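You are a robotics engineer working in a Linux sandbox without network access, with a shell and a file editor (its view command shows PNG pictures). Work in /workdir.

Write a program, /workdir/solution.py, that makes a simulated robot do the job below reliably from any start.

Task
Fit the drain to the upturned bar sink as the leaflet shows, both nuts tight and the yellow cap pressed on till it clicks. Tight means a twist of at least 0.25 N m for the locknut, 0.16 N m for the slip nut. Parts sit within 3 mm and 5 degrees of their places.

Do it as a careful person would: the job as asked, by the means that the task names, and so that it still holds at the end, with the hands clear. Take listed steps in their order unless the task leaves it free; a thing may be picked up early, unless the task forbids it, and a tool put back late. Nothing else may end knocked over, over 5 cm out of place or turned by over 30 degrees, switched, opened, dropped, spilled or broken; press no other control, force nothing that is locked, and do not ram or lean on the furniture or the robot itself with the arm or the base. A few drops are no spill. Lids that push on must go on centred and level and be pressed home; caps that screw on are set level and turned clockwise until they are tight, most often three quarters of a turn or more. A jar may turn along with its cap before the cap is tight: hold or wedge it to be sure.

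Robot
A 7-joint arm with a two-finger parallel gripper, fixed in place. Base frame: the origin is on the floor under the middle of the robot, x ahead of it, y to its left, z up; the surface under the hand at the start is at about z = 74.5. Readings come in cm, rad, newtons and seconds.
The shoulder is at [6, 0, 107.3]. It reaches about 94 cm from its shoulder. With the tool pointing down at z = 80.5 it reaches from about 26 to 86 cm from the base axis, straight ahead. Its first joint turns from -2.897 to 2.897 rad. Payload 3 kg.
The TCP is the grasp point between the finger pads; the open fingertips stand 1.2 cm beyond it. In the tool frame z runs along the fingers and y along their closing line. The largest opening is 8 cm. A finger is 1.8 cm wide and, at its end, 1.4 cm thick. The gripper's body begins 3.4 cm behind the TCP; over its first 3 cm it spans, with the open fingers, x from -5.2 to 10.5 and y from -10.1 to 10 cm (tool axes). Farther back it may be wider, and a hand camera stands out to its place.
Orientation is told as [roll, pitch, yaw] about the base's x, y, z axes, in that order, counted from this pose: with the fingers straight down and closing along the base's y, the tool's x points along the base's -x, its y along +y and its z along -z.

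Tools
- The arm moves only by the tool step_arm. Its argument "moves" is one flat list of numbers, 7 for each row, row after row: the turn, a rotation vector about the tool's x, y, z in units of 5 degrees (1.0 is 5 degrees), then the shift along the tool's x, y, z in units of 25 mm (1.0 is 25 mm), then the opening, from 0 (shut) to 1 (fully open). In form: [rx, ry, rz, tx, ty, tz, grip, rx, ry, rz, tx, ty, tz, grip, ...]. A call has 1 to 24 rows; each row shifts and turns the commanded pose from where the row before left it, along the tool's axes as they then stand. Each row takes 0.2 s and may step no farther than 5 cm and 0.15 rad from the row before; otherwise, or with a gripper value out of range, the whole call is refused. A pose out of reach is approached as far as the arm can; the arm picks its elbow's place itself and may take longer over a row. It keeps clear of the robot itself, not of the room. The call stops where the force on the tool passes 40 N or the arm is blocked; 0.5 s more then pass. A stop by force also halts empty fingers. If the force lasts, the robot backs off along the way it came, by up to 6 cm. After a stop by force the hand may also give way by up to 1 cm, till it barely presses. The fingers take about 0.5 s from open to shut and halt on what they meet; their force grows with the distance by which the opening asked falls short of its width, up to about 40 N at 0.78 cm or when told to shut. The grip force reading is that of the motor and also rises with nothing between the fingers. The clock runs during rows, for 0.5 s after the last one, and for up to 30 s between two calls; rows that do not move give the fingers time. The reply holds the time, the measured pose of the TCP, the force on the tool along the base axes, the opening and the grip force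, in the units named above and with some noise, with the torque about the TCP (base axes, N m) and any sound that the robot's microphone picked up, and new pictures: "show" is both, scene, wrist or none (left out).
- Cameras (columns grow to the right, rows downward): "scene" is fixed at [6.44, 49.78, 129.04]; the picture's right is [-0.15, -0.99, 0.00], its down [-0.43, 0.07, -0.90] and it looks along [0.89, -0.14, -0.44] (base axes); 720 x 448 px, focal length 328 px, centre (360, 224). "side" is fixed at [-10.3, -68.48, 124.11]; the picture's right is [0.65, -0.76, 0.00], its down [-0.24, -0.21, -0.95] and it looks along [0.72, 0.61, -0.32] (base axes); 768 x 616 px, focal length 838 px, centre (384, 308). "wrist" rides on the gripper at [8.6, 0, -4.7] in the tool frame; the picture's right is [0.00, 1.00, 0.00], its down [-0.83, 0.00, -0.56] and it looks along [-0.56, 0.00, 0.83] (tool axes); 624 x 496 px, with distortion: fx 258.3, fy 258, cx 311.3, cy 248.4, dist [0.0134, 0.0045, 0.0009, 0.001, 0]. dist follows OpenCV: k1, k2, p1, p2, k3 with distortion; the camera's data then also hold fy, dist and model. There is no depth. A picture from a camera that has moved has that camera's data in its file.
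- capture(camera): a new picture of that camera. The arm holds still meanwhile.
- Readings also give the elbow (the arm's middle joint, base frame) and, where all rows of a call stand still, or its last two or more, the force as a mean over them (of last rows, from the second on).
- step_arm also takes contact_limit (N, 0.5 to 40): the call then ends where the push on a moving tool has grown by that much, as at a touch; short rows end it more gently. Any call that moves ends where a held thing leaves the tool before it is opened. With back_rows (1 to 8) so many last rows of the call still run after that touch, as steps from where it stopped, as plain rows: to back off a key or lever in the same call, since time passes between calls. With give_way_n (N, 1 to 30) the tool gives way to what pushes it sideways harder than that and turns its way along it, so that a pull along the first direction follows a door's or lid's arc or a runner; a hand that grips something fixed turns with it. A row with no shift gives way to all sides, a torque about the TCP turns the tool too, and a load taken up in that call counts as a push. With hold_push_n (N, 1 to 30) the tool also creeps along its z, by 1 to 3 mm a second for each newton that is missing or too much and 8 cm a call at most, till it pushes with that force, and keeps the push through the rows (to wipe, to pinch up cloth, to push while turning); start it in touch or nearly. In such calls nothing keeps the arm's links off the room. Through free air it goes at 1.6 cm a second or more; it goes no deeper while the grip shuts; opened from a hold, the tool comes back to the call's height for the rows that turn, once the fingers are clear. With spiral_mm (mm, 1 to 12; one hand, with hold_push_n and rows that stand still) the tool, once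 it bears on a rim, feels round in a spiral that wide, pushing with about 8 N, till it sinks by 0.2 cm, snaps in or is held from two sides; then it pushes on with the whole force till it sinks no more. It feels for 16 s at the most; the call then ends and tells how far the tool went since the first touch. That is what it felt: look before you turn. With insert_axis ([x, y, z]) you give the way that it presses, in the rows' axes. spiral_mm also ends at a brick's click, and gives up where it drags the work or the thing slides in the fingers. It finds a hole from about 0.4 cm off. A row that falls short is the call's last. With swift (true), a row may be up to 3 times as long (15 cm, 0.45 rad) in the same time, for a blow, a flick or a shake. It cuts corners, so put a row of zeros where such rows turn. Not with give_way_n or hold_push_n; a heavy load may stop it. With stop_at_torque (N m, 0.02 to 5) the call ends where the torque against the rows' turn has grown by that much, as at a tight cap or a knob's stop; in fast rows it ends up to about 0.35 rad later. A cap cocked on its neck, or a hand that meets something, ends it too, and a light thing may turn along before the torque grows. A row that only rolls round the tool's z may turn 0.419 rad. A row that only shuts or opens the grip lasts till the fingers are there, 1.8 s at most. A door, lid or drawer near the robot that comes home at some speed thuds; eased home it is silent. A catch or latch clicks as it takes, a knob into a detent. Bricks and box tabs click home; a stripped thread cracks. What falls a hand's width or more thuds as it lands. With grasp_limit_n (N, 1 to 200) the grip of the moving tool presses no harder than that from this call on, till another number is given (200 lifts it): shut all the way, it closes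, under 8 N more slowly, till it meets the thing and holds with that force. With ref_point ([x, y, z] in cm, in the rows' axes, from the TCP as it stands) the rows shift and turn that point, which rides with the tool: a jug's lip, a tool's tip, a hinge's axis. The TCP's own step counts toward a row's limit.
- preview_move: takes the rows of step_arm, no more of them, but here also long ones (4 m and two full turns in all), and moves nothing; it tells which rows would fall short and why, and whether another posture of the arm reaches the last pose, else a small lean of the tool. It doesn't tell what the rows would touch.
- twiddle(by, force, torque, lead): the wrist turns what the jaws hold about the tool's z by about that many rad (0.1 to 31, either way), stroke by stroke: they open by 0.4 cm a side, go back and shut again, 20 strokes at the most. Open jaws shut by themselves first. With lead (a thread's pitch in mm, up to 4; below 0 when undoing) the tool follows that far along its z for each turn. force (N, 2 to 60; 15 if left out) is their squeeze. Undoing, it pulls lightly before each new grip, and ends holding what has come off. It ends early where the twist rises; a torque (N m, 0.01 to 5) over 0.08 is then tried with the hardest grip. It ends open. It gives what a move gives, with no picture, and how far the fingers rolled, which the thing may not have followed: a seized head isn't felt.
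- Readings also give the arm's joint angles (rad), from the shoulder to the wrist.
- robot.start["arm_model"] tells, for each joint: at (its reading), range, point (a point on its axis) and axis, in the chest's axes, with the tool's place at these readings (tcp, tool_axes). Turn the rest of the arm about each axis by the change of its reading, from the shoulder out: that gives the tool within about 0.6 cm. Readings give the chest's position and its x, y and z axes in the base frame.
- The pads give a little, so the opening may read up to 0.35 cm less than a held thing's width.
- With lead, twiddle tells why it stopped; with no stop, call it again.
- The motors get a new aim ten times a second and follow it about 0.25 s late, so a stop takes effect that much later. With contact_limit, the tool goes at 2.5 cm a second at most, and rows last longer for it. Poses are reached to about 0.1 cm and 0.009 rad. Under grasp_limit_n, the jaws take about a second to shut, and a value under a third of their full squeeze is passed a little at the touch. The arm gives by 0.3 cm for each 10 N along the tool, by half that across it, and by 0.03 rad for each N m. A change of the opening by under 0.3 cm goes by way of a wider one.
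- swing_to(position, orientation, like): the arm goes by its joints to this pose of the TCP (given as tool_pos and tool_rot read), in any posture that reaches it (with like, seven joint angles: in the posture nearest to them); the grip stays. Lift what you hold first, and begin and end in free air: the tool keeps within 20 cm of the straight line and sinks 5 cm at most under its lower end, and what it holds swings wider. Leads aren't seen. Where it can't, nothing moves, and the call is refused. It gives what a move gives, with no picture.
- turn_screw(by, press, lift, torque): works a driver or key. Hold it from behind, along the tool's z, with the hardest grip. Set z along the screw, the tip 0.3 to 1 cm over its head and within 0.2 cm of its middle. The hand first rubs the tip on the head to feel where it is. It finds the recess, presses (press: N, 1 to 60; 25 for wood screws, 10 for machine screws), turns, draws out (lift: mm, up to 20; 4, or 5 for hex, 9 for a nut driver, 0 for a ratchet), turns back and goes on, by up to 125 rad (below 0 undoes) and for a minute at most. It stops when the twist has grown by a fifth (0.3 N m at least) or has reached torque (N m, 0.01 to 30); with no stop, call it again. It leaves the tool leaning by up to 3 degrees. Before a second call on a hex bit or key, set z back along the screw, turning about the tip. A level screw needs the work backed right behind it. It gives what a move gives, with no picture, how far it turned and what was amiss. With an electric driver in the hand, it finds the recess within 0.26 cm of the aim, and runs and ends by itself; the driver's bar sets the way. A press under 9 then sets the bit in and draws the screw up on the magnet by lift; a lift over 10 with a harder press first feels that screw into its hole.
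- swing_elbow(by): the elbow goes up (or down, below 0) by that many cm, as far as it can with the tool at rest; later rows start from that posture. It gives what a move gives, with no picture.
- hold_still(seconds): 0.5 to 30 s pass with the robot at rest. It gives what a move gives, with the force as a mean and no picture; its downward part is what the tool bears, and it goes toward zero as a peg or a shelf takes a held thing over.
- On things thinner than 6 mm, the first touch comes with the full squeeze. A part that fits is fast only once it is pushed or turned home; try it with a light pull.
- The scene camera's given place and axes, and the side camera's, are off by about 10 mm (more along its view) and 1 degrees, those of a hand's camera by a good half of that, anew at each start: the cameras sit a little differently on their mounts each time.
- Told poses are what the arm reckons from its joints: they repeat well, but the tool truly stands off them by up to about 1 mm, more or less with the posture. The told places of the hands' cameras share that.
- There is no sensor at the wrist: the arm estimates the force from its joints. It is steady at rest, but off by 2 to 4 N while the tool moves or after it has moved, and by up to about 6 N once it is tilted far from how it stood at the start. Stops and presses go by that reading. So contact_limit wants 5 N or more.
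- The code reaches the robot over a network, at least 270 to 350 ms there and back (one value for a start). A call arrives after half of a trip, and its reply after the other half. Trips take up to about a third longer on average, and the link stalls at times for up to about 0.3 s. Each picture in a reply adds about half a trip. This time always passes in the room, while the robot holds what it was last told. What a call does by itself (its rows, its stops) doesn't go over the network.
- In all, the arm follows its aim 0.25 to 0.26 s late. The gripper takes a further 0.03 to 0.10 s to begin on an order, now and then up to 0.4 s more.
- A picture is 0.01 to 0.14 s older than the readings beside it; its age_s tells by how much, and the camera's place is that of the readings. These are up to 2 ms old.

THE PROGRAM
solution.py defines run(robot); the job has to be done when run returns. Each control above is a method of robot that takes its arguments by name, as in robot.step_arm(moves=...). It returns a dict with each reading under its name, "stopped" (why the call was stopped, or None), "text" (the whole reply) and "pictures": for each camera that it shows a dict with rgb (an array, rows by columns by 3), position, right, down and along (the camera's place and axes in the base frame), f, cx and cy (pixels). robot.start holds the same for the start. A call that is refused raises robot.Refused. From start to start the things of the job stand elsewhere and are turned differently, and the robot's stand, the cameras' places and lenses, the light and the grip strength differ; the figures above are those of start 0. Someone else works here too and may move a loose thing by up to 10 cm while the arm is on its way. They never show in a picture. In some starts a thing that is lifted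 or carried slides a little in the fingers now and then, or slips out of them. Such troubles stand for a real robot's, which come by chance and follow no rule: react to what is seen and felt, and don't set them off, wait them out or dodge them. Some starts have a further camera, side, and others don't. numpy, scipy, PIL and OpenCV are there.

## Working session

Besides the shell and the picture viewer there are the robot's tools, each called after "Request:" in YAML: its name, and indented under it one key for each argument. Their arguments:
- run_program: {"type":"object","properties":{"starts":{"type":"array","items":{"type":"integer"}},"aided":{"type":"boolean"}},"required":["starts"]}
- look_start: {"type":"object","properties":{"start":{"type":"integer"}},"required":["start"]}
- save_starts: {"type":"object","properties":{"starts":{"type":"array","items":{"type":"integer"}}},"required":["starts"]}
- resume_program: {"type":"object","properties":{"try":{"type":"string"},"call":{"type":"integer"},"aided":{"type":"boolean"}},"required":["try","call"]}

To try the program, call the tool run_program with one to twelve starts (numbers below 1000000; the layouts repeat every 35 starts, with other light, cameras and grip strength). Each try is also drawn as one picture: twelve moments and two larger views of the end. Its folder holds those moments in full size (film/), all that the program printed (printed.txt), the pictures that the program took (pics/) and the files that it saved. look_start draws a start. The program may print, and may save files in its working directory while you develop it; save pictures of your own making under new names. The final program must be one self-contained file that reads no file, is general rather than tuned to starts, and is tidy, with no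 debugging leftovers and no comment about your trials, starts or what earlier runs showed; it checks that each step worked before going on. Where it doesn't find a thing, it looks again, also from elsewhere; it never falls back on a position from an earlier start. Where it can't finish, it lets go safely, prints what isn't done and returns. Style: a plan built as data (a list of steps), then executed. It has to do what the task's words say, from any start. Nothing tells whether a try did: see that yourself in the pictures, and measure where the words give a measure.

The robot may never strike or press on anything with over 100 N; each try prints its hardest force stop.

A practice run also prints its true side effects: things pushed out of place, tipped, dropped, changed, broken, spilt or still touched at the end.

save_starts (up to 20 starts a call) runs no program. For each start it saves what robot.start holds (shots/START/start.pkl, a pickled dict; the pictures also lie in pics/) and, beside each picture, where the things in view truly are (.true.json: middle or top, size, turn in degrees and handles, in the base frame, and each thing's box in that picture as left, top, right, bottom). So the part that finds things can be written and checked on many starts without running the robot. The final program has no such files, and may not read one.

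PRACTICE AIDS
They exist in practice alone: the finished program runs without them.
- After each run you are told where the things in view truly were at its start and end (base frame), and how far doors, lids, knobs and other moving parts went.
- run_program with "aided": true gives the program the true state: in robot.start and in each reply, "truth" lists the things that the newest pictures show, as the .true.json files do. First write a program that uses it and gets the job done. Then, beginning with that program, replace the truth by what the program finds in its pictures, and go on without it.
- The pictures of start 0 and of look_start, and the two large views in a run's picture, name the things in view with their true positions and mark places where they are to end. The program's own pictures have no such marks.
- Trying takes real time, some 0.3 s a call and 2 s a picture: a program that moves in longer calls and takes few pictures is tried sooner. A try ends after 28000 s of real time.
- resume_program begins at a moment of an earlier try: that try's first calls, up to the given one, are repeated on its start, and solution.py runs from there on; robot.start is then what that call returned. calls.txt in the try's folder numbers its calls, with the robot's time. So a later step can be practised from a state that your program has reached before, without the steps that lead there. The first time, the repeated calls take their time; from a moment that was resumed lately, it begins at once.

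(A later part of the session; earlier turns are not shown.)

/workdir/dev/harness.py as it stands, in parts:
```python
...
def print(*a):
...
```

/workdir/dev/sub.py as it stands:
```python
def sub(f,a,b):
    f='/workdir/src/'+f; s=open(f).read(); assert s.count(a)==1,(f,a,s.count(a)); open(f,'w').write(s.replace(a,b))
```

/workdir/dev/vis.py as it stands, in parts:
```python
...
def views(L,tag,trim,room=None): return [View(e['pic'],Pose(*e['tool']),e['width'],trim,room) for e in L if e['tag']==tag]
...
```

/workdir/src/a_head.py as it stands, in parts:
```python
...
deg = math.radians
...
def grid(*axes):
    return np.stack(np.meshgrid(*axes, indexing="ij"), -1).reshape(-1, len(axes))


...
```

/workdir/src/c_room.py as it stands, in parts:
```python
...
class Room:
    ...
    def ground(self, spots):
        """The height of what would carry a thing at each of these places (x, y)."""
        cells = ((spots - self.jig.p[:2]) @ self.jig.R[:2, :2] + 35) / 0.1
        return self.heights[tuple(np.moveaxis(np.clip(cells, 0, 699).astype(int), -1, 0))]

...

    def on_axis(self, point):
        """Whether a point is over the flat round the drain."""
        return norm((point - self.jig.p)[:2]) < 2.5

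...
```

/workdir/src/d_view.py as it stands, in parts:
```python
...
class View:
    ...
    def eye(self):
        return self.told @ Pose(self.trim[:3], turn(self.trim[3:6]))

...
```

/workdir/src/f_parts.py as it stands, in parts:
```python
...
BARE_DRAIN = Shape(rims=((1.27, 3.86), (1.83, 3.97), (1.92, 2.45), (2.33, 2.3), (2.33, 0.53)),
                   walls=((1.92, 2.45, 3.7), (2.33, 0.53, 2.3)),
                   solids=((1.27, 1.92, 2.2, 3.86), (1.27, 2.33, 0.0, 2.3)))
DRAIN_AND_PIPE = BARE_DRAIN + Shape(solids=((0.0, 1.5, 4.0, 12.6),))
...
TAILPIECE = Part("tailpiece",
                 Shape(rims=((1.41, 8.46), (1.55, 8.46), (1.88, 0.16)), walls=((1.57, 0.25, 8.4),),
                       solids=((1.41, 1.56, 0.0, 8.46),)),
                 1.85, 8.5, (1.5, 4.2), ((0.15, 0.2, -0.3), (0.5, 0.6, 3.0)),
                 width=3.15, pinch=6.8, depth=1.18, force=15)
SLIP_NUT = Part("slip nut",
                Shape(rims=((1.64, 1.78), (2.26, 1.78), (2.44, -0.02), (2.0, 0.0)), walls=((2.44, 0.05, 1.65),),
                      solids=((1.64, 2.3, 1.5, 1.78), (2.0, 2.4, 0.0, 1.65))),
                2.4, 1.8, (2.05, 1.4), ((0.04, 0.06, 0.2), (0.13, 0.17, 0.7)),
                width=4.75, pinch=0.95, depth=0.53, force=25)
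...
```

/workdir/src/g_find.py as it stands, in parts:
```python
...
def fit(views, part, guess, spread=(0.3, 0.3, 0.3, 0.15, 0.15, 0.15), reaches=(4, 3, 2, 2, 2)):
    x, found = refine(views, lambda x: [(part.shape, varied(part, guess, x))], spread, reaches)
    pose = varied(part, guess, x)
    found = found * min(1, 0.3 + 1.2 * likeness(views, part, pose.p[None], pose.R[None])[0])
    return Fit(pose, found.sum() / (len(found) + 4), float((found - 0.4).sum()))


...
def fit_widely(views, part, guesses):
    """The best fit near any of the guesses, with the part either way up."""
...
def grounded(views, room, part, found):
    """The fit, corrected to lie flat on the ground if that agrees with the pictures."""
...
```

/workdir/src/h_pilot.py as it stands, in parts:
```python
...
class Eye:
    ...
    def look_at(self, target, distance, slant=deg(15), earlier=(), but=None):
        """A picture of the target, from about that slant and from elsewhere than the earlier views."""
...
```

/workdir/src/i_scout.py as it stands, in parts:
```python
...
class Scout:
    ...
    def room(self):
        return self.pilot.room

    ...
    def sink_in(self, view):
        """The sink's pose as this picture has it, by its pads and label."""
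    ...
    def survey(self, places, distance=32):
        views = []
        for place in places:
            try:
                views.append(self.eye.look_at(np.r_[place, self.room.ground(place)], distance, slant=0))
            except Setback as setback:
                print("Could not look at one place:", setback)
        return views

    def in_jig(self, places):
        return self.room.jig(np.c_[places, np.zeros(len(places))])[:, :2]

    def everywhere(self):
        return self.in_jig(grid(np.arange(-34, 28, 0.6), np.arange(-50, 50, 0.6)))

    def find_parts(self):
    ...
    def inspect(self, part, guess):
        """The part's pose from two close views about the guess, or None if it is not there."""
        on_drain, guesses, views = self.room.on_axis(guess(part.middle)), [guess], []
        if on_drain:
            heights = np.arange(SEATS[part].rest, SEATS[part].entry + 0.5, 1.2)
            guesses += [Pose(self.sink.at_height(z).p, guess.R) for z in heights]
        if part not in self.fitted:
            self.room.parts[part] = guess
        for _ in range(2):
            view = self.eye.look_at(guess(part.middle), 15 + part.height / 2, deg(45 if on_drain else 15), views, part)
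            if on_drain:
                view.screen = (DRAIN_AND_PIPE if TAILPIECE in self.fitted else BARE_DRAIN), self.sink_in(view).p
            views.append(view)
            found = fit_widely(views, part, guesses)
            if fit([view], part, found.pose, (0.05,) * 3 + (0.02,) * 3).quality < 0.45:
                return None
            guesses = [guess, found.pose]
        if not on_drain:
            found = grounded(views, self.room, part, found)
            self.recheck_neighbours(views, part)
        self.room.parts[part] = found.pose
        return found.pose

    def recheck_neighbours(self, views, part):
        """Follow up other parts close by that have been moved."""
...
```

```bash
cd /workdir; for s in 0 4 5 9 12 31; do echo == $s; W=130 dev/sec 032_start$s "Done: put the slip nut on" "tighten the slip nut" all | grep -v "joints" | tail -14 | cut -c1-110; done; W=200 dev/sec 032_start1 "Done: put the slip nut on" "Setback" all | tail -12
```

```text
== 0
[324]   . [66.87, -7.58, 90.42] F [0.3, -0.2, 1.4] Tz -0.22 w 4.71
[325]   . [66.37, -7.24, 90.38] F [2.7, -0.3, 4.9] Tz 0.06 w 4.71 row 12: the torque grew by the amount asked;
[326]   . [66.37, -7.25, 90.38] F [0.8, -1.1, 4.8] Tz 0.07 w 6.6
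[328]   . [66.89, -7.63, 90.39] F [1.1, -0.3, 1.4] Tz 0.04 w 4.71
[329]   . [66.84, -7.59, 90.36] F [-0.3, 1.0, 2.2] Tz -0.12 w 4.72 row 2: the torque grew by the amount asked;
[330]   . [66.84, -7.62, 90.38] F [0.4, 0.5, 0.8] Tz -0.19 w 6.6
[332]   . [66.86, -7.58, 90.44] F [0.7, 0.3, 1.0] Tz 0.07 w 4.71
[333]   . [66.81, -7.52, 90.44] F [-3.0, 1.6, 4.5] Tz 0.06 w 4.72 row 2: the torque grew by the amount asked; 
[334]   . [66.81, -7.52, 90.43] F [0.6, 0.2, 2.9] Tz 0.01 w 6.6
[336]   . [66.84, -7.65, 90.44] F [1.1, -0.9, 1.7] Tz -0.12 w 4.71
[338]   . [66.72, -7.47, 90.37] F [1.0, -0.7, 3.4] Tz 0.07 w 6.55
[340]   . [63.15, -13.05, 92.7] F [2.5, 0.7, 1.6] Tz -0.06 w 7.96
[345] inspect slip nut q 0.82 [66.82, -7.13, 89.83] tilt 1.5 ERR [-0.08, -0.03, -0.07] truetilt 0
[345] ## Done: tighten the slip nut
== 4
[440]   . [67.05, 2.5, 90.17] F [-1.7, 1.6, -0.2] Tz -0.38 w 4.77
[441]   . [66.68, 2.64, 90.25] F [-1.6, 1.8, 0.6] Tz 0.04 w 4.77 row 10: the torque grew by the amount asked; 
[442]   . [66.67, 2.62, 90.23] F [-2.2, 0.8, 0.5] Tz -0.06 w 6.54
[444]   . [67.03, 2.49, 90.38] F [-0.8, 1.6, 0.4] Tz -0.14 w 4.77
[445]   . [66.95, 2.49, 90.37] F [-1.0, 1.5, 0.3] Tz -0.06 w 4.74 row 3: the torque grew by the amount asked; 
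[446]   . [66.97, 2.5, 90.39] F [-0.7, 1.7, 0.7] Tz -0.12 w 6.63
[448]   . [67.01, 2.52, 90.35] F [-1.7, 1.8, -0.3] Tz -0.11 w 4.77
[449]   . [66.89, 2.4, 90.35] F [0.0, -0.4, 0.2] Tz -0.04 w 4.71 row 3: the torque grew by the amount asked; 
[450]   . [66.85, 2.49, 90.37] F [-1.3, 1.1, 0.3] Tz -0.07 w 6.6
[452]   . [67.03, 2.48, 90.42] F [-1.6, 0.6, -0.7] Tz -0.05 w 4.77
[454]   . [66.87, 2.57, 90.38] F [-1.8, 1.5, -0.3] Tz -0.07 w 6.57
[456]   . [64.28, -3.51, 92.76] F [-2.0, 1.6, -1.2] Tz -0.11 w 7.97
[461] inspect slip nut q 0.77 [66.96, 2.94, 89.85] tilt 0.8 ERR [-0.04, -0.06, -0.05] truetilt 0
[461] ## Done: tighten the slip nut
== 5
[346]   . [72.14, 7.54, 90.52] F [-3.8, 2.3, 0.1] Tz -0.25 w 4.78
[347]   . [71.6, 7.69, 90.43] F [1.9, -1.0, 2.3] Tz 0.08 w 4.76 row 12: the torque grew by the amount asked; 
[348]   . [71.6, 7.69, 90.43] F [0.4, -1.0, 0.5] Tz 0.03 w 6.55
[350]   . [72.15, 7.47, 90.45] F [-3.8, 2.5, -0.1] Tz -0.14 w 4.78
[351]   . [72.08, 7.69, 90.37] F [-2.5, 1.9, -0.8] Tz -0.12 w 4.71 row 3: the torque grew by the amount asked;
[352]   . [72.08, 7.69, 90.37] F [-2.0, 3.6, -1.1] Tz 0.05 w 6.62
[354]   . [72.17, 7.53, 90.38] F [-4.3, 2.6, 0.3] Tz -0.45 w 4.76
[355]   . [72.08, 7.64, 90.37] F [-4.0, 1.6, -0.5] Tz -0.31 w 4.71 row 3: the torque grew by the amount asked;
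[356]   . [72.08, 7.64, 90.37] F [-3.1, 2.5, -1.8] Tz -0.15 w 6.62
[358]   . [72.15, 7.47, 90.4] F [-3.7, 3.1, -0.8] Tz -0.2 w 4.78
[360]   . [72.08, 7.89, 90.39] F [-3.2, 1.7, -1.3] Tz -0.24 w 6.65
[362]   . [69.75, 1.36, 92.82] F [-1.4, 2.1, -0.5] Tz -0.09 w 8.0
[367] inspect slip nut q 0.75 [72.05, 7.89, 89.88] tilt 1.3 ERR [-0.05, -0.01, -0.02] truetilt 0
[367] ## Done: tighten the slip nut
== 9
[466]   . [56.12, 45.7, 90.63] F [-1.6, 1.2, -2.3] Tz -0.24 w 4.75
[467]   . [56.0, 45.76, 90.56] F [-1.8, 1.0, -2.3] Tz -0.52 w 4.72 row 3: the torque grew by the amount asked;
[468]   . [56.0, 45.76, 90.55] F [-1.5, 0.1, -1.6] Tz -0.17 w 6.62
[470]   . [56.13, 45.72, 90.39] F [-1.7, 1.6, -2.5] Tz 0.01 w 4.75
[471]   . [55.96, 45.85, 90.38] F [-5.8, -5.2, 5.1] Tz -0.35 w 4.75 row 2: the torque grew by the amount asked
[472]   . [56.14, 45.73, 90.39] F [-1.0, 0.3, -3.6] Tz -0.17 w 6.55
[474]   . [56.16, 45.69, 90.43] F [-1.8, -0.5, -2.7] Tz -0.19 w 4.75
[475]   . [55.88, 45.78, 90.37] F [-1.3, -0.3, -1.9] Tz -0.27 w 4.72 row 4: the torque grew by the amount aske
[476]   . [56.0, 45.75, 90.38] F [-1.4, -0.1, -1.9] Tz -0.24 w 6.62
[478]   . [56.14, 45.64, 90.42] F [-1.3, 0.9, -1.1] Tz -0.08 w 4.75
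[480]   . [56.05, 45.56, 90.35] F [-2.6, -1.4, -2.0] Tz -0.45 w 6.55
[482]   . [57.85, 39.25, 92.74] F [-0.6, -0.3, -1.9] Tz -0.16 w 7.96
[487] inspect slip nut q 0.70 [55.88, 45.94, 89.76] tilt 1.2 ERR [-0.02, 0.04, -0.14] truetilt 0
[487] ## Done: tighten the slip nut
== 12
[436]   . [66.77, -7.73, 90.48] F [0.5, -1.2, -0.4] Tz -0.59 w 4.74
[437]   . [66.4, -7.25, 90.3] F [-2.7, 1.5, 3.9] Tz -0.27 w 4.78 row 12: the torque grew by the amount asked; 
[438]   . [66.4, -7.25, 90.3] F [-2.7, 1.5, 3.1] Tz -0.3 w 6.56
[440]   . [66.92, -7.55, 90.41] F [-5.2, 0.6, 0.8] Tz -0.46 w 4.73
[441]   . [66.71, -7.62, 90.4] F [-8.5, 2.6, 3.1] Tz -0.43 w 4.76 row 5: the torque grew by the amount asked; 
[442]   . [66.71, -7.62, 90.4] F [-3.1, 0.7, 0.1] Tz -0.41 w 6.65
[444]   . [66.96, -7.55, 90.37] F [-1.5, -0.5, 0.2] Tz -0.24 w 4.76
[445]   . [66.74, -7.44, 90.38] F [-5.6, 1.6, 0.6] Tz -0.51 w 4.74 row 5: the torque grew by the amount asked;
[446]   . [66.74, -7.44, 90.38] F [-3.4, 0.3, 0.2] Tz -0.56 w 6.65
[448]   . [66.96, -7.51, 90.47] F [-2.4, -0.4, -0.4] Tz -0.58 w 4.74
[450]   . [66.86, -7.39, 90.36] F [-3.3, 0.4, 0.6] Tz -0.46 w 6.56
[452]   . [63.19, -13.09, 92.78] F [-2.3, 1.5, -0.1] Tz -0.44 w 7.96
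[457] inspect slip nut q 0.73 [66.92, -7.21, 89.82] tilt 0.8 ERR [-0.08, -0.11, -0.08] truetilt 0
[457] ## Done: tighten the slip nut
== 31
[397]   . [62.03, 7.51, 90.62] F [3.6, 3.5, 1.6] Tz 0.11 w 4.72
[398]   . [61.98, 7.63, 90.6] F [2.0, 2.6, 1.1] Tz 0.06 w 4.73 row 2: the torque grew by the amount asked; 
[399]   . [61.99, 7.57, 90.62] F [-0.5, 1.8, -0.5] Tz -0.14 w 6.62
[401]   . [62.02, 7.53, 90.37] F [1.2, 3.2, 1.0] Tz -0.07 w 4.72
[402]   . [61.89, 7.7, 90.36] F [-3.8, 4.4, 0.3] Tz -0.11 w 4.75 row 2: the torque grew by the amount asked; 
[403]   . [61.89, 7.7, 90.36] F [-0.5, 2.0, -0.5] Tz -0.17 w 6.55
[405]   . [62.03, 7.35, 90.42] F [-4.4, 0.1, 1.5] Tz -0.12 w 4.73
[406]   . [61.93, 7.42, 90.4] F [1.0, 2.0, 0.4] Tz 0.17 w 4.79 row 3: the torque grew by the amount asked; 
[407]   . [61.97, 7.39, 90.41] F [0.5, 3.1, 0.8] Tz 0.09 w 6.57
[409]   . [61.99, 7.5, 90.35] F [0.9, 1.0, -0.1] Tz 0.2 w 4.73
[411]   . [61.88, 7.57, 90.43] F [-0.4, 1.9, -0.6] Tz -0.02 w 6.55
[413]   . [59.83, 1.35, 92.81] F [0.9, 1.4, 1.2] Tz 0.11 w 7.96
[417] inspect slip nut q 0.75 [61.89, 7.99, 89.86] tilt 1.3 ERR [-0.01, -0.01, -0.04] truetilt 0
[417] ## Done: tighten the slip nut
[420]   . [52.43, 48.87, 90.51] F [2.2, -2.3, 0.5] Tz -0.12 w 6.61
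[422]   . [52.66, 49.09, 90.36] F [-0.1, -6.4, 2.1] Tz -0.11 w 4.75
[423]   . [52.52, 49.12, 90.36] F [-2.8, -7.8, 6.1] Tz -0.37 w 4.79 row 3: the torque grew by the amount asked; 
[424]   . [52.52, 49.13, 90.37] F [1.5, -2.1, 1.0] Tz -0.19 w 6.57
[426]   . [52.62, 49.11, 90.37] F [2.0, -1.7, 0.3] Tz -0.02 w 4.71
[427]   . [52.52, 49.14, 90.39] F [4.1, -0.8, 2.0] Tz 0.06 w 4.71 row 3: the torque grew by the amount asked; 
[428]   . [52.52, 49.14, 90.39] F [2.0, -2.4, 1.0] Tz 0.03 w 6.61
[430]   . [52.65, 49.09, 90.44] F [1.9, -1.6, 0.1] Tz -0.02 w 4.75
[432]   . [52.32, 49.28, 90.37] F [3.1, -2.7, 0.8] Tz -0.05 w 6.61
[434]   . [54.73, 42.79, 92.7] F [2.5, -2.7, 1.2] Tz -0.01 w 8.02
[439] inspect slip nut q 0.57 NONE [52.46, 49.19, 90.11] tilt 1.2 ERR [0.16, -0.11, 0.21] truetilt 0
[439] ## Setback (tighten the slip nut): the slip nut is no longer in its place
```

```bash
cd /workdir; W=220 dev/sec 032_start20 "Done: find the sink" "ABORT" all | head -24; W=150 dev/sec 032_start3 "Done: put the rubber" "Done: have the gasket" all | grep -v joints; for s in 1 31; do W=150 dev/sec 032_start$s "Done: put the rubber" "Done: have the gasket" all | grep -v joints; done; grep -h "inspect rubber" runs/032*/out.txt | awk '{ if ($9+0>85) print}' | cut -c1-110
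```

```text
[16] ## Done: find the sink
[28] cands friction ring | 0.91/423 [40.42, 71.42, 76.63] tilt 1.7 ERR [0.12, 0.02, 0.03] truetilt 0
[28] cands flanged washer | 0.68/159 [70.51, 28.83, 75.67] tilt 25.1 ERR [0.11, -0.07, -0.03] truetilt 25 | 0.47/30 [70.03, 28.99, 75.5] tilt 173.1 ERR [-0.37, 0.09, -0.2] truetilt 25
[28] cands yellow cap | 0.95/120 [83.0, 43.64, 76.18] tilt 31.5 ERR [0.1, -0.06, -0.02] truetilt 31 | 0.65/34 [52.43, 56.31, 86.99] tilt 10.2 ERR [-30.47, 12.61, 10.79] truetilt 31
[28] cands rubber gasket | 0.85/445 [33.7, 64.69, 76.6] tilt 0.3 ERR [0.1, -0.01, 0.0] truetilt 0
[28] cands slip nut | 0.88/352 [55.48, 31.29, 76.0] tilt 15.6 ERR [0.08, -0.01, -0.0] truetilt 16 | 0.46/8 [66.5, 51.58, 86.28] tilt 126.8 ERR [11.1, 20.28, 10.28] truetilt 16
[28] cands locknut | 0.80/299 [24.68, 75.31, 75.71] tilt 13.7 ERR [0.08, 0.01, -0.09] truetilt 14 | 0.53/34 [34.5, 100.96, 74.99] tilt 1.6 ERR [9.9, 25.66, -0.81] truetilt 14
[28] cands tailpiece | 0.69/156 [33.42, 49.4, 78.71] tilt 0.2 ERR [0.12, 0.0, 0.01] truetilt 0 | 0.57/25 [47.18, 97.12, 78.36] tilt 9.6 ERR [13.88, 47.72, -0.34] truetilt 0
[28] ## Done: find the parts
[28] ## Done: have the slip nut within reach
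[29]   . [77.03, 44.87, 83.34] F [0.8, 1.0, -0.4] Tz -0.25 w 8.02 the forearm leant on something, up to 12 N row 8: the arm was blocked; 
[29] ## Setback (have the cap within reach): the arm was stopped: row 8: the arm was blocked; 
[30]   . [77.08, 44.84, 83.37] F [1.2, 1.7, 0.0] Tz -0.37 w 8.02 the forearm leant on something, up to 4 N
[31]   . [77.08, 44.84, 83.37] F [1.1, 1.3, 0.2] Tz -0.34 w 8.02
[32]   . [77.18, 44.85, 83.48] F [0.2, 1.0, -0.8] Tz -0.12 w 8.02 the forearm leant on something, up to 24 N row 4: the arm was blocked (forearm on something outside); the commanded pose is now the measured o
[32] ## Setback (have the cap within reach): the arm was stopped: row 4: the arm was blocked (forearm on something outside); 
[34]   . [77.18, 44.84, 83.47] F [0.7, 0.9, -0.8] Tz -0.19 w 8.02
[35]   . [77.73, 45.22, 84.06] F [-0.3, 0.6, -0.4] Tz -0.28 w 8.02 the forearm leant on something, up to 33 N hardest press of base, trunk or arm so far: 31 N row 5: the arm was blocked (forearm on something outside); th
[35] ## Setback (have the cap within reach): the arm was stopped: row 5: the arm was blocked (forearm on something outside); 
[36]   . [77.73, 45.22, 84.05] F [0.2, 0.8, 0.0] Tz -0.3 w 8.02 the forearm leant on something, up to 15 N hardest press of base, trunk or arm so far: 31 N
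[37]   . [77.73, 45.22, 84.05] F [0.3, 0.7, 0.1] Tz -0.29 w 8.02 the forearm leant on something, up to 13 N hardest press of base, trunk or arm so far: 31 N
[38]   . [77.78, 45.44, 84.19] F [0.0, 0.1, 0.0] Tz -0.33 w 8.02 the forearm leant on something, up to 39 N hardest press of base, trunk or arm so far: 37 N row 4: the arm was blocked (forearm on something outside); the 
[38] ## Setback (have the cap within reach): the arm was stopped: row 4: the arm was blocked (forearm on something outside); 
[39]   . [77.77, 45.42, 84.18] F [-0.6, 0.4, -1.5] Tz -0.32 w 8.02 the forearm leant on something, up to 7 N hardest press of base, trunk or arm so far: 37 N
[102] ## Done: put the rubber gasket on
[105]   . [52.34, 49.47, 94.09] F [0.2, 0.7, 1.1] Tz 0.01 w 5.08
[111]   . [52.26, 49.57, 88.19] F [0.0, 0.6, 2.9] Tz 0.09 w 5.08 TOUCH
[114]   . [52.49, 49.45, 88.39] F [0.3, 0.4, 1.9] Tz 0.02 w 8.01
[119] inspect rubber gasket q 0.80 [52.54, 49.49, 87.75] tilt 24.2 ERR [0.04, -0.01, -0.05] truetilt 24
[122]   . [52.4, 49.48, 94.06] F [-0.3, -0.9, 1.9] Tz -0.05 w 5.11
[130]   . [52.31, 49.51, 88.24] F [-0.8, 0.1, 0.4] Tz -0.03 w 8.01
[135] inspect rubber gasket q 0.80 [52.48, 49.5, 87.68] tilt 22.4 ERR [-0.02, 0.0, -0.02] truetilt 22
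[138]   . [52.45, 49.58, 94.04] F [1.1, -1.9, 1.0] Tz 0.0 w 5.0
[147]   . [52.39, 49.54, 88.27] F [-0.4, -0.3, 1.1] Tz 0.06 w 8.01
[152] inspect rubber gasket q 0.78 [52.38, 49.43, 86.6] tilt 0.2 ERR [-0.02, 0.03, -0.0] truetilt 0
[152] ## Done: have the gasket lie flat
[130] ## Done: put the rubber gasket on
[133]   . [52.45, 49.52, 94.09] F [0.0, -0.7, 0.2] Tz -0.07 w 5.09
[140]   . [52.39, 49.46, 88.24] F [0.0, -0.6, 0.6] Tz 0.08 w 7.98
[145] inspect rubber gasket q 0.77 [52.43, 49.55, 86.63] tilt 0.9 ERR [0.03, -0.05, 0.03] truetilt 0
[145] ## Done: have the gasket lie flat
[81] ## Done: put the rubber gasket on
[84]   . [61.95, 8.05, 94.09] F [-0.4, 0.8, 1.7] Tz -0.06 w 5.0
[93]   . [61.89, 8.03, 88.24] F [-0.5, 1.7, 2.0] Tz 0.08 w 7.99
[98] inspect rubber gasket q 0.79 [61.98, 7.92, 86.61] tilt 0.2 ERR [-0.02, 0.02, 0.01] truetilt 0
[98] ## Done: have the gasket lie flat
[83] inspect rubber gasket q 0.84 [66.93, -7.04, 86.54] tilt 0.8 ERR [-0.07, -0.04, -0.06] truetilt 0
[130] inspect rubber gasket q 0.85 [52.34, 49.44, 87.61] tilt 17.9 ERR [0.04, -0.06, -0.09] truetilt 17
[145] inspect rubber gasket q 0.77 [52.43, 49.55, 86.63] tilt 0.9 ERR [0.03, -0.05, 0.03] truetilt 0
[85] inspect rubber gasket q 0.86 [66.89, -7.06, 86.55] tilt 1.0 ERR [-0.11, -0.06, -0.05] truetilt 0
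[107] inspect rubber gasket q 0.82 [38.06, 63.73, 86.55] tilt 0.4 ERR [-0.04, 0.03, -0.05] truetilt 0
[102] inspect rubber gasket q 0.81 [52.45, 49.5, 87.69] tilt 22.8 ERR [-0.05, 0.0, -0.11] truetilt 23
[119] inspect rubber gasket q 0.80 [52.54, 49.49, 87.75] tilt 24.2 ERR [0.04, -0.01, -0.05] truetilt 24
[135] inspect rubber gasket q 0.80 [52.48, 49.5, 87.68] tilt 22.4 ERR [-0.02, 0.0, -0.02] truetilt 22
[152] inspect rubber gasket q 0.78 [52.38, 49.43, 86.6] tilt 0.2 ERR [-0.02, 0.03, -0.0] truetilt 0
[81] inspect rubber gasket q 0.86 [61.98, 8.07, 87.65] tilt 18.6 ERR [-0.02, -0.03, -0.05] truetilt 18
[98] inspect rubber gasket q 0.79 [61.98, 7.92, 86.61] tilt 0.2 ERR [-0.02, 0.02, 0.01] truetilt 0
[108] inspect rubber gasket q 0.80 [66.89, 3.05, 86.63] tilt 0.3 ERR [-0.01, -0.05, 0.03] truetilt 0
[101] inspect rubber gasket q 0.88 [72.19, 8.02, 86.63] tilt 0.3 ERR [-0.01, 0.02, 0.03] truetilt 0
[101] inspect rubber gasket q 0.81 [55.8, 46.04, 86.63] tilt 0.5 ERR [-0.0, 0.04, 0.03] truetilt 0
```

```bash
cd /workdir; ls runs/032_start0 runs/032_start0/pics | head -30; head -c 900 runs/032_start0/calls.txt; echo; cat runs/032_start0/printed.txt | head; du -sh runs; df -h . | tail -1
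```

```text
runs/032_start0:
calls.txt
film
film.png
log.pkl
out.txt
pics
printed.txt
solution.py
states.pkl

runs/032_start0/pics:
000_scene.json
000_scene.png
000_side.json
000_side.png
000_wrist.json
000_wrist.png
002_wrist.json
002_wrist.png
005_wrist.json
005_wrist.png
007_wrist.json
007_wrist.png
010_wrist.json
010_wrist.png
012_wrist.json
012_wrist.png
015_wrist.json
015_wrist.png
1 2.4 s step_arm
2 2.7 s capture
3 7.7 s step_arm
4 8.0 s capture
5 11.0 s step_arm
6 11.5 s capture
7 16.0 s step_arm
8 16.4 s capture
9 19.3 s step_arm
10 19.6 s capture
11 24.4 s step_arm
12 24.7 s capture
13 29.1 s step_arm
14 29.5 s capture
15 32.4 s step_arm
16 32.7 s capture
17 37.2 s step_arm
18 37.6 s capture
19 50.9 s step_arm
20 51.3 s capture
21 54.1 s step_arm
22 54.4 s capture
23 60.5 s step_arm
24 65.4 s step_arm
25 65.7 s capture
26 68.9 s step_arm
27 69.3 s capture
28 72.2 s step_arm
29 72.6 s capture
30 75.6 s step_arm
31 76.0 s capture
32 81.8 s step_arm
33 91.3 s step_arm
34 92.0 s capture
35 99.7 s step_arm
36 100.4 s capture
37 108.0 s step_arm
38 109.9 s step_arm
39 110.5 s capture
40 112.5 s step_arm
41 113.8 s step_arm
42 115.2 s step_arm
43 116.5 s step_arm
44 118.7 s step_arm
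45 120.1 s step_arm
46 122.7 s step_arm
47 124.4 s step_arm
48 126.3 s step_arm
49 127
3.1G	runs
/dev/vda        252G  4.7G   77G   6% /
```

```bash
cd /workdir/dev; python3 - <<'EOF'
from sub import sub
# ---- scout
sub('i_scout.py','''        for place in places:
            try:
                views.append(self.eye.look_at(np.r_[place, self.room.ground(place)], distance, slant=0))
            except Setback as setback:
                print("Could not look at one place:", setback)
        return views
''','''        for place in places:
            views.append(self.eye.look_at(np.r_[place, self.room.ground(place)], distance, slant=0))
        return list(filter(None, views))
''')
sub('i_scout.py','''        return self.in_jig(grid(np.arange(-34, 28, 0.6), np.arange(-50, 50, 0.6)))
''','''        return self.in_jig(grid(np.arange(-34, 28, 0.6), np.arange(-50, 50, 0.6)))
''')
sub('i_scout.py','''        on_drain, guesses, views = self.room.on_axis(guess(part.middle)), [guess], []
''','''        on_drain, guesses = self.room.on_axis(guess(part.middle)), [guess]
''')
sub('i_scout.py','''        for _ in range(2):
            view = self.eye.look_at(guess(part.middle), 15 + part.height / 2, deg(45 if on_drain else 15), views, part)
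            if on_drain:
                view.screen = (DRAIN_AND_PIPE if TAILPIECE in self.fitted else BARE_DRAIN), self.sink_in(view).p
            views.append(view)
            found = fit_widely(views, part, guesses)
            if fit([view], part, found.pose, (0.05,) * 3 + (0.02,) * 3).quality < 0.45:
                return None
            guesses = [guess, found.pose]
        if not on_drain:
            found = grounded(views, self.room, part, found)
            self.recheck_neighbours(views, part)
''','''        views, misses = [], []
        while len(views) < 2:
            view = self.eye.look_at(guess(part.middle), 15 + part.height / 2, deg(45 if on_drain else 15),
                                    views + misses, part)
            if not view:
                return None
            if on_drain:
                view.screen = (DRAIN_AND_PIPE if part is SLIP_NUT else BARE_DRAIN), self.sink_in(view).p
            found = fit_widely(views + [view], part, guesses)
            if fit([view], part, found.pose, (0.05,) * 3 + (0.02,) * 3).quality > 0.45:
                views.append(view)
                guesses = guesses + [found.pose]
            else:
                misses.append(view)
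                if len(misses) > len(views) + (2 if on_drain else 0):
                    return None
        if not on_drain:
            found = grounded(views, self.room, part, found)
            if not self.room.carries(found.pose(part.hull)):
                return None
            self.recheck_neighbours(views, part)
''')
sub('c_room.py','''    def on_axis(self, point):''','''    def carries(self, hull):
        """Whether a thing with these points neither floats nor is sunk in what it would lie on."""
        gap = min(self.gap(hull, but=None, loose=False), 9)
        return gap

    def on_axis(self, point):''')
EOF
grep -n "def gaps" -A8 ../src/c_room.py
```

```text
68:    def gaps(self, points, but=None):
69-        """How far each point is from everything but that part."""
70-        blocks = self.supports() + self.obstacles(but)
71-        return np.min([points[:, 2] - TABLE] + [block.distance(points) for block in blocks], 0)
72-
73-    def gap(self, points, but=None):
74-        return self.gaps(points, but).min()
75-
76-    def carries(self, hull):
```

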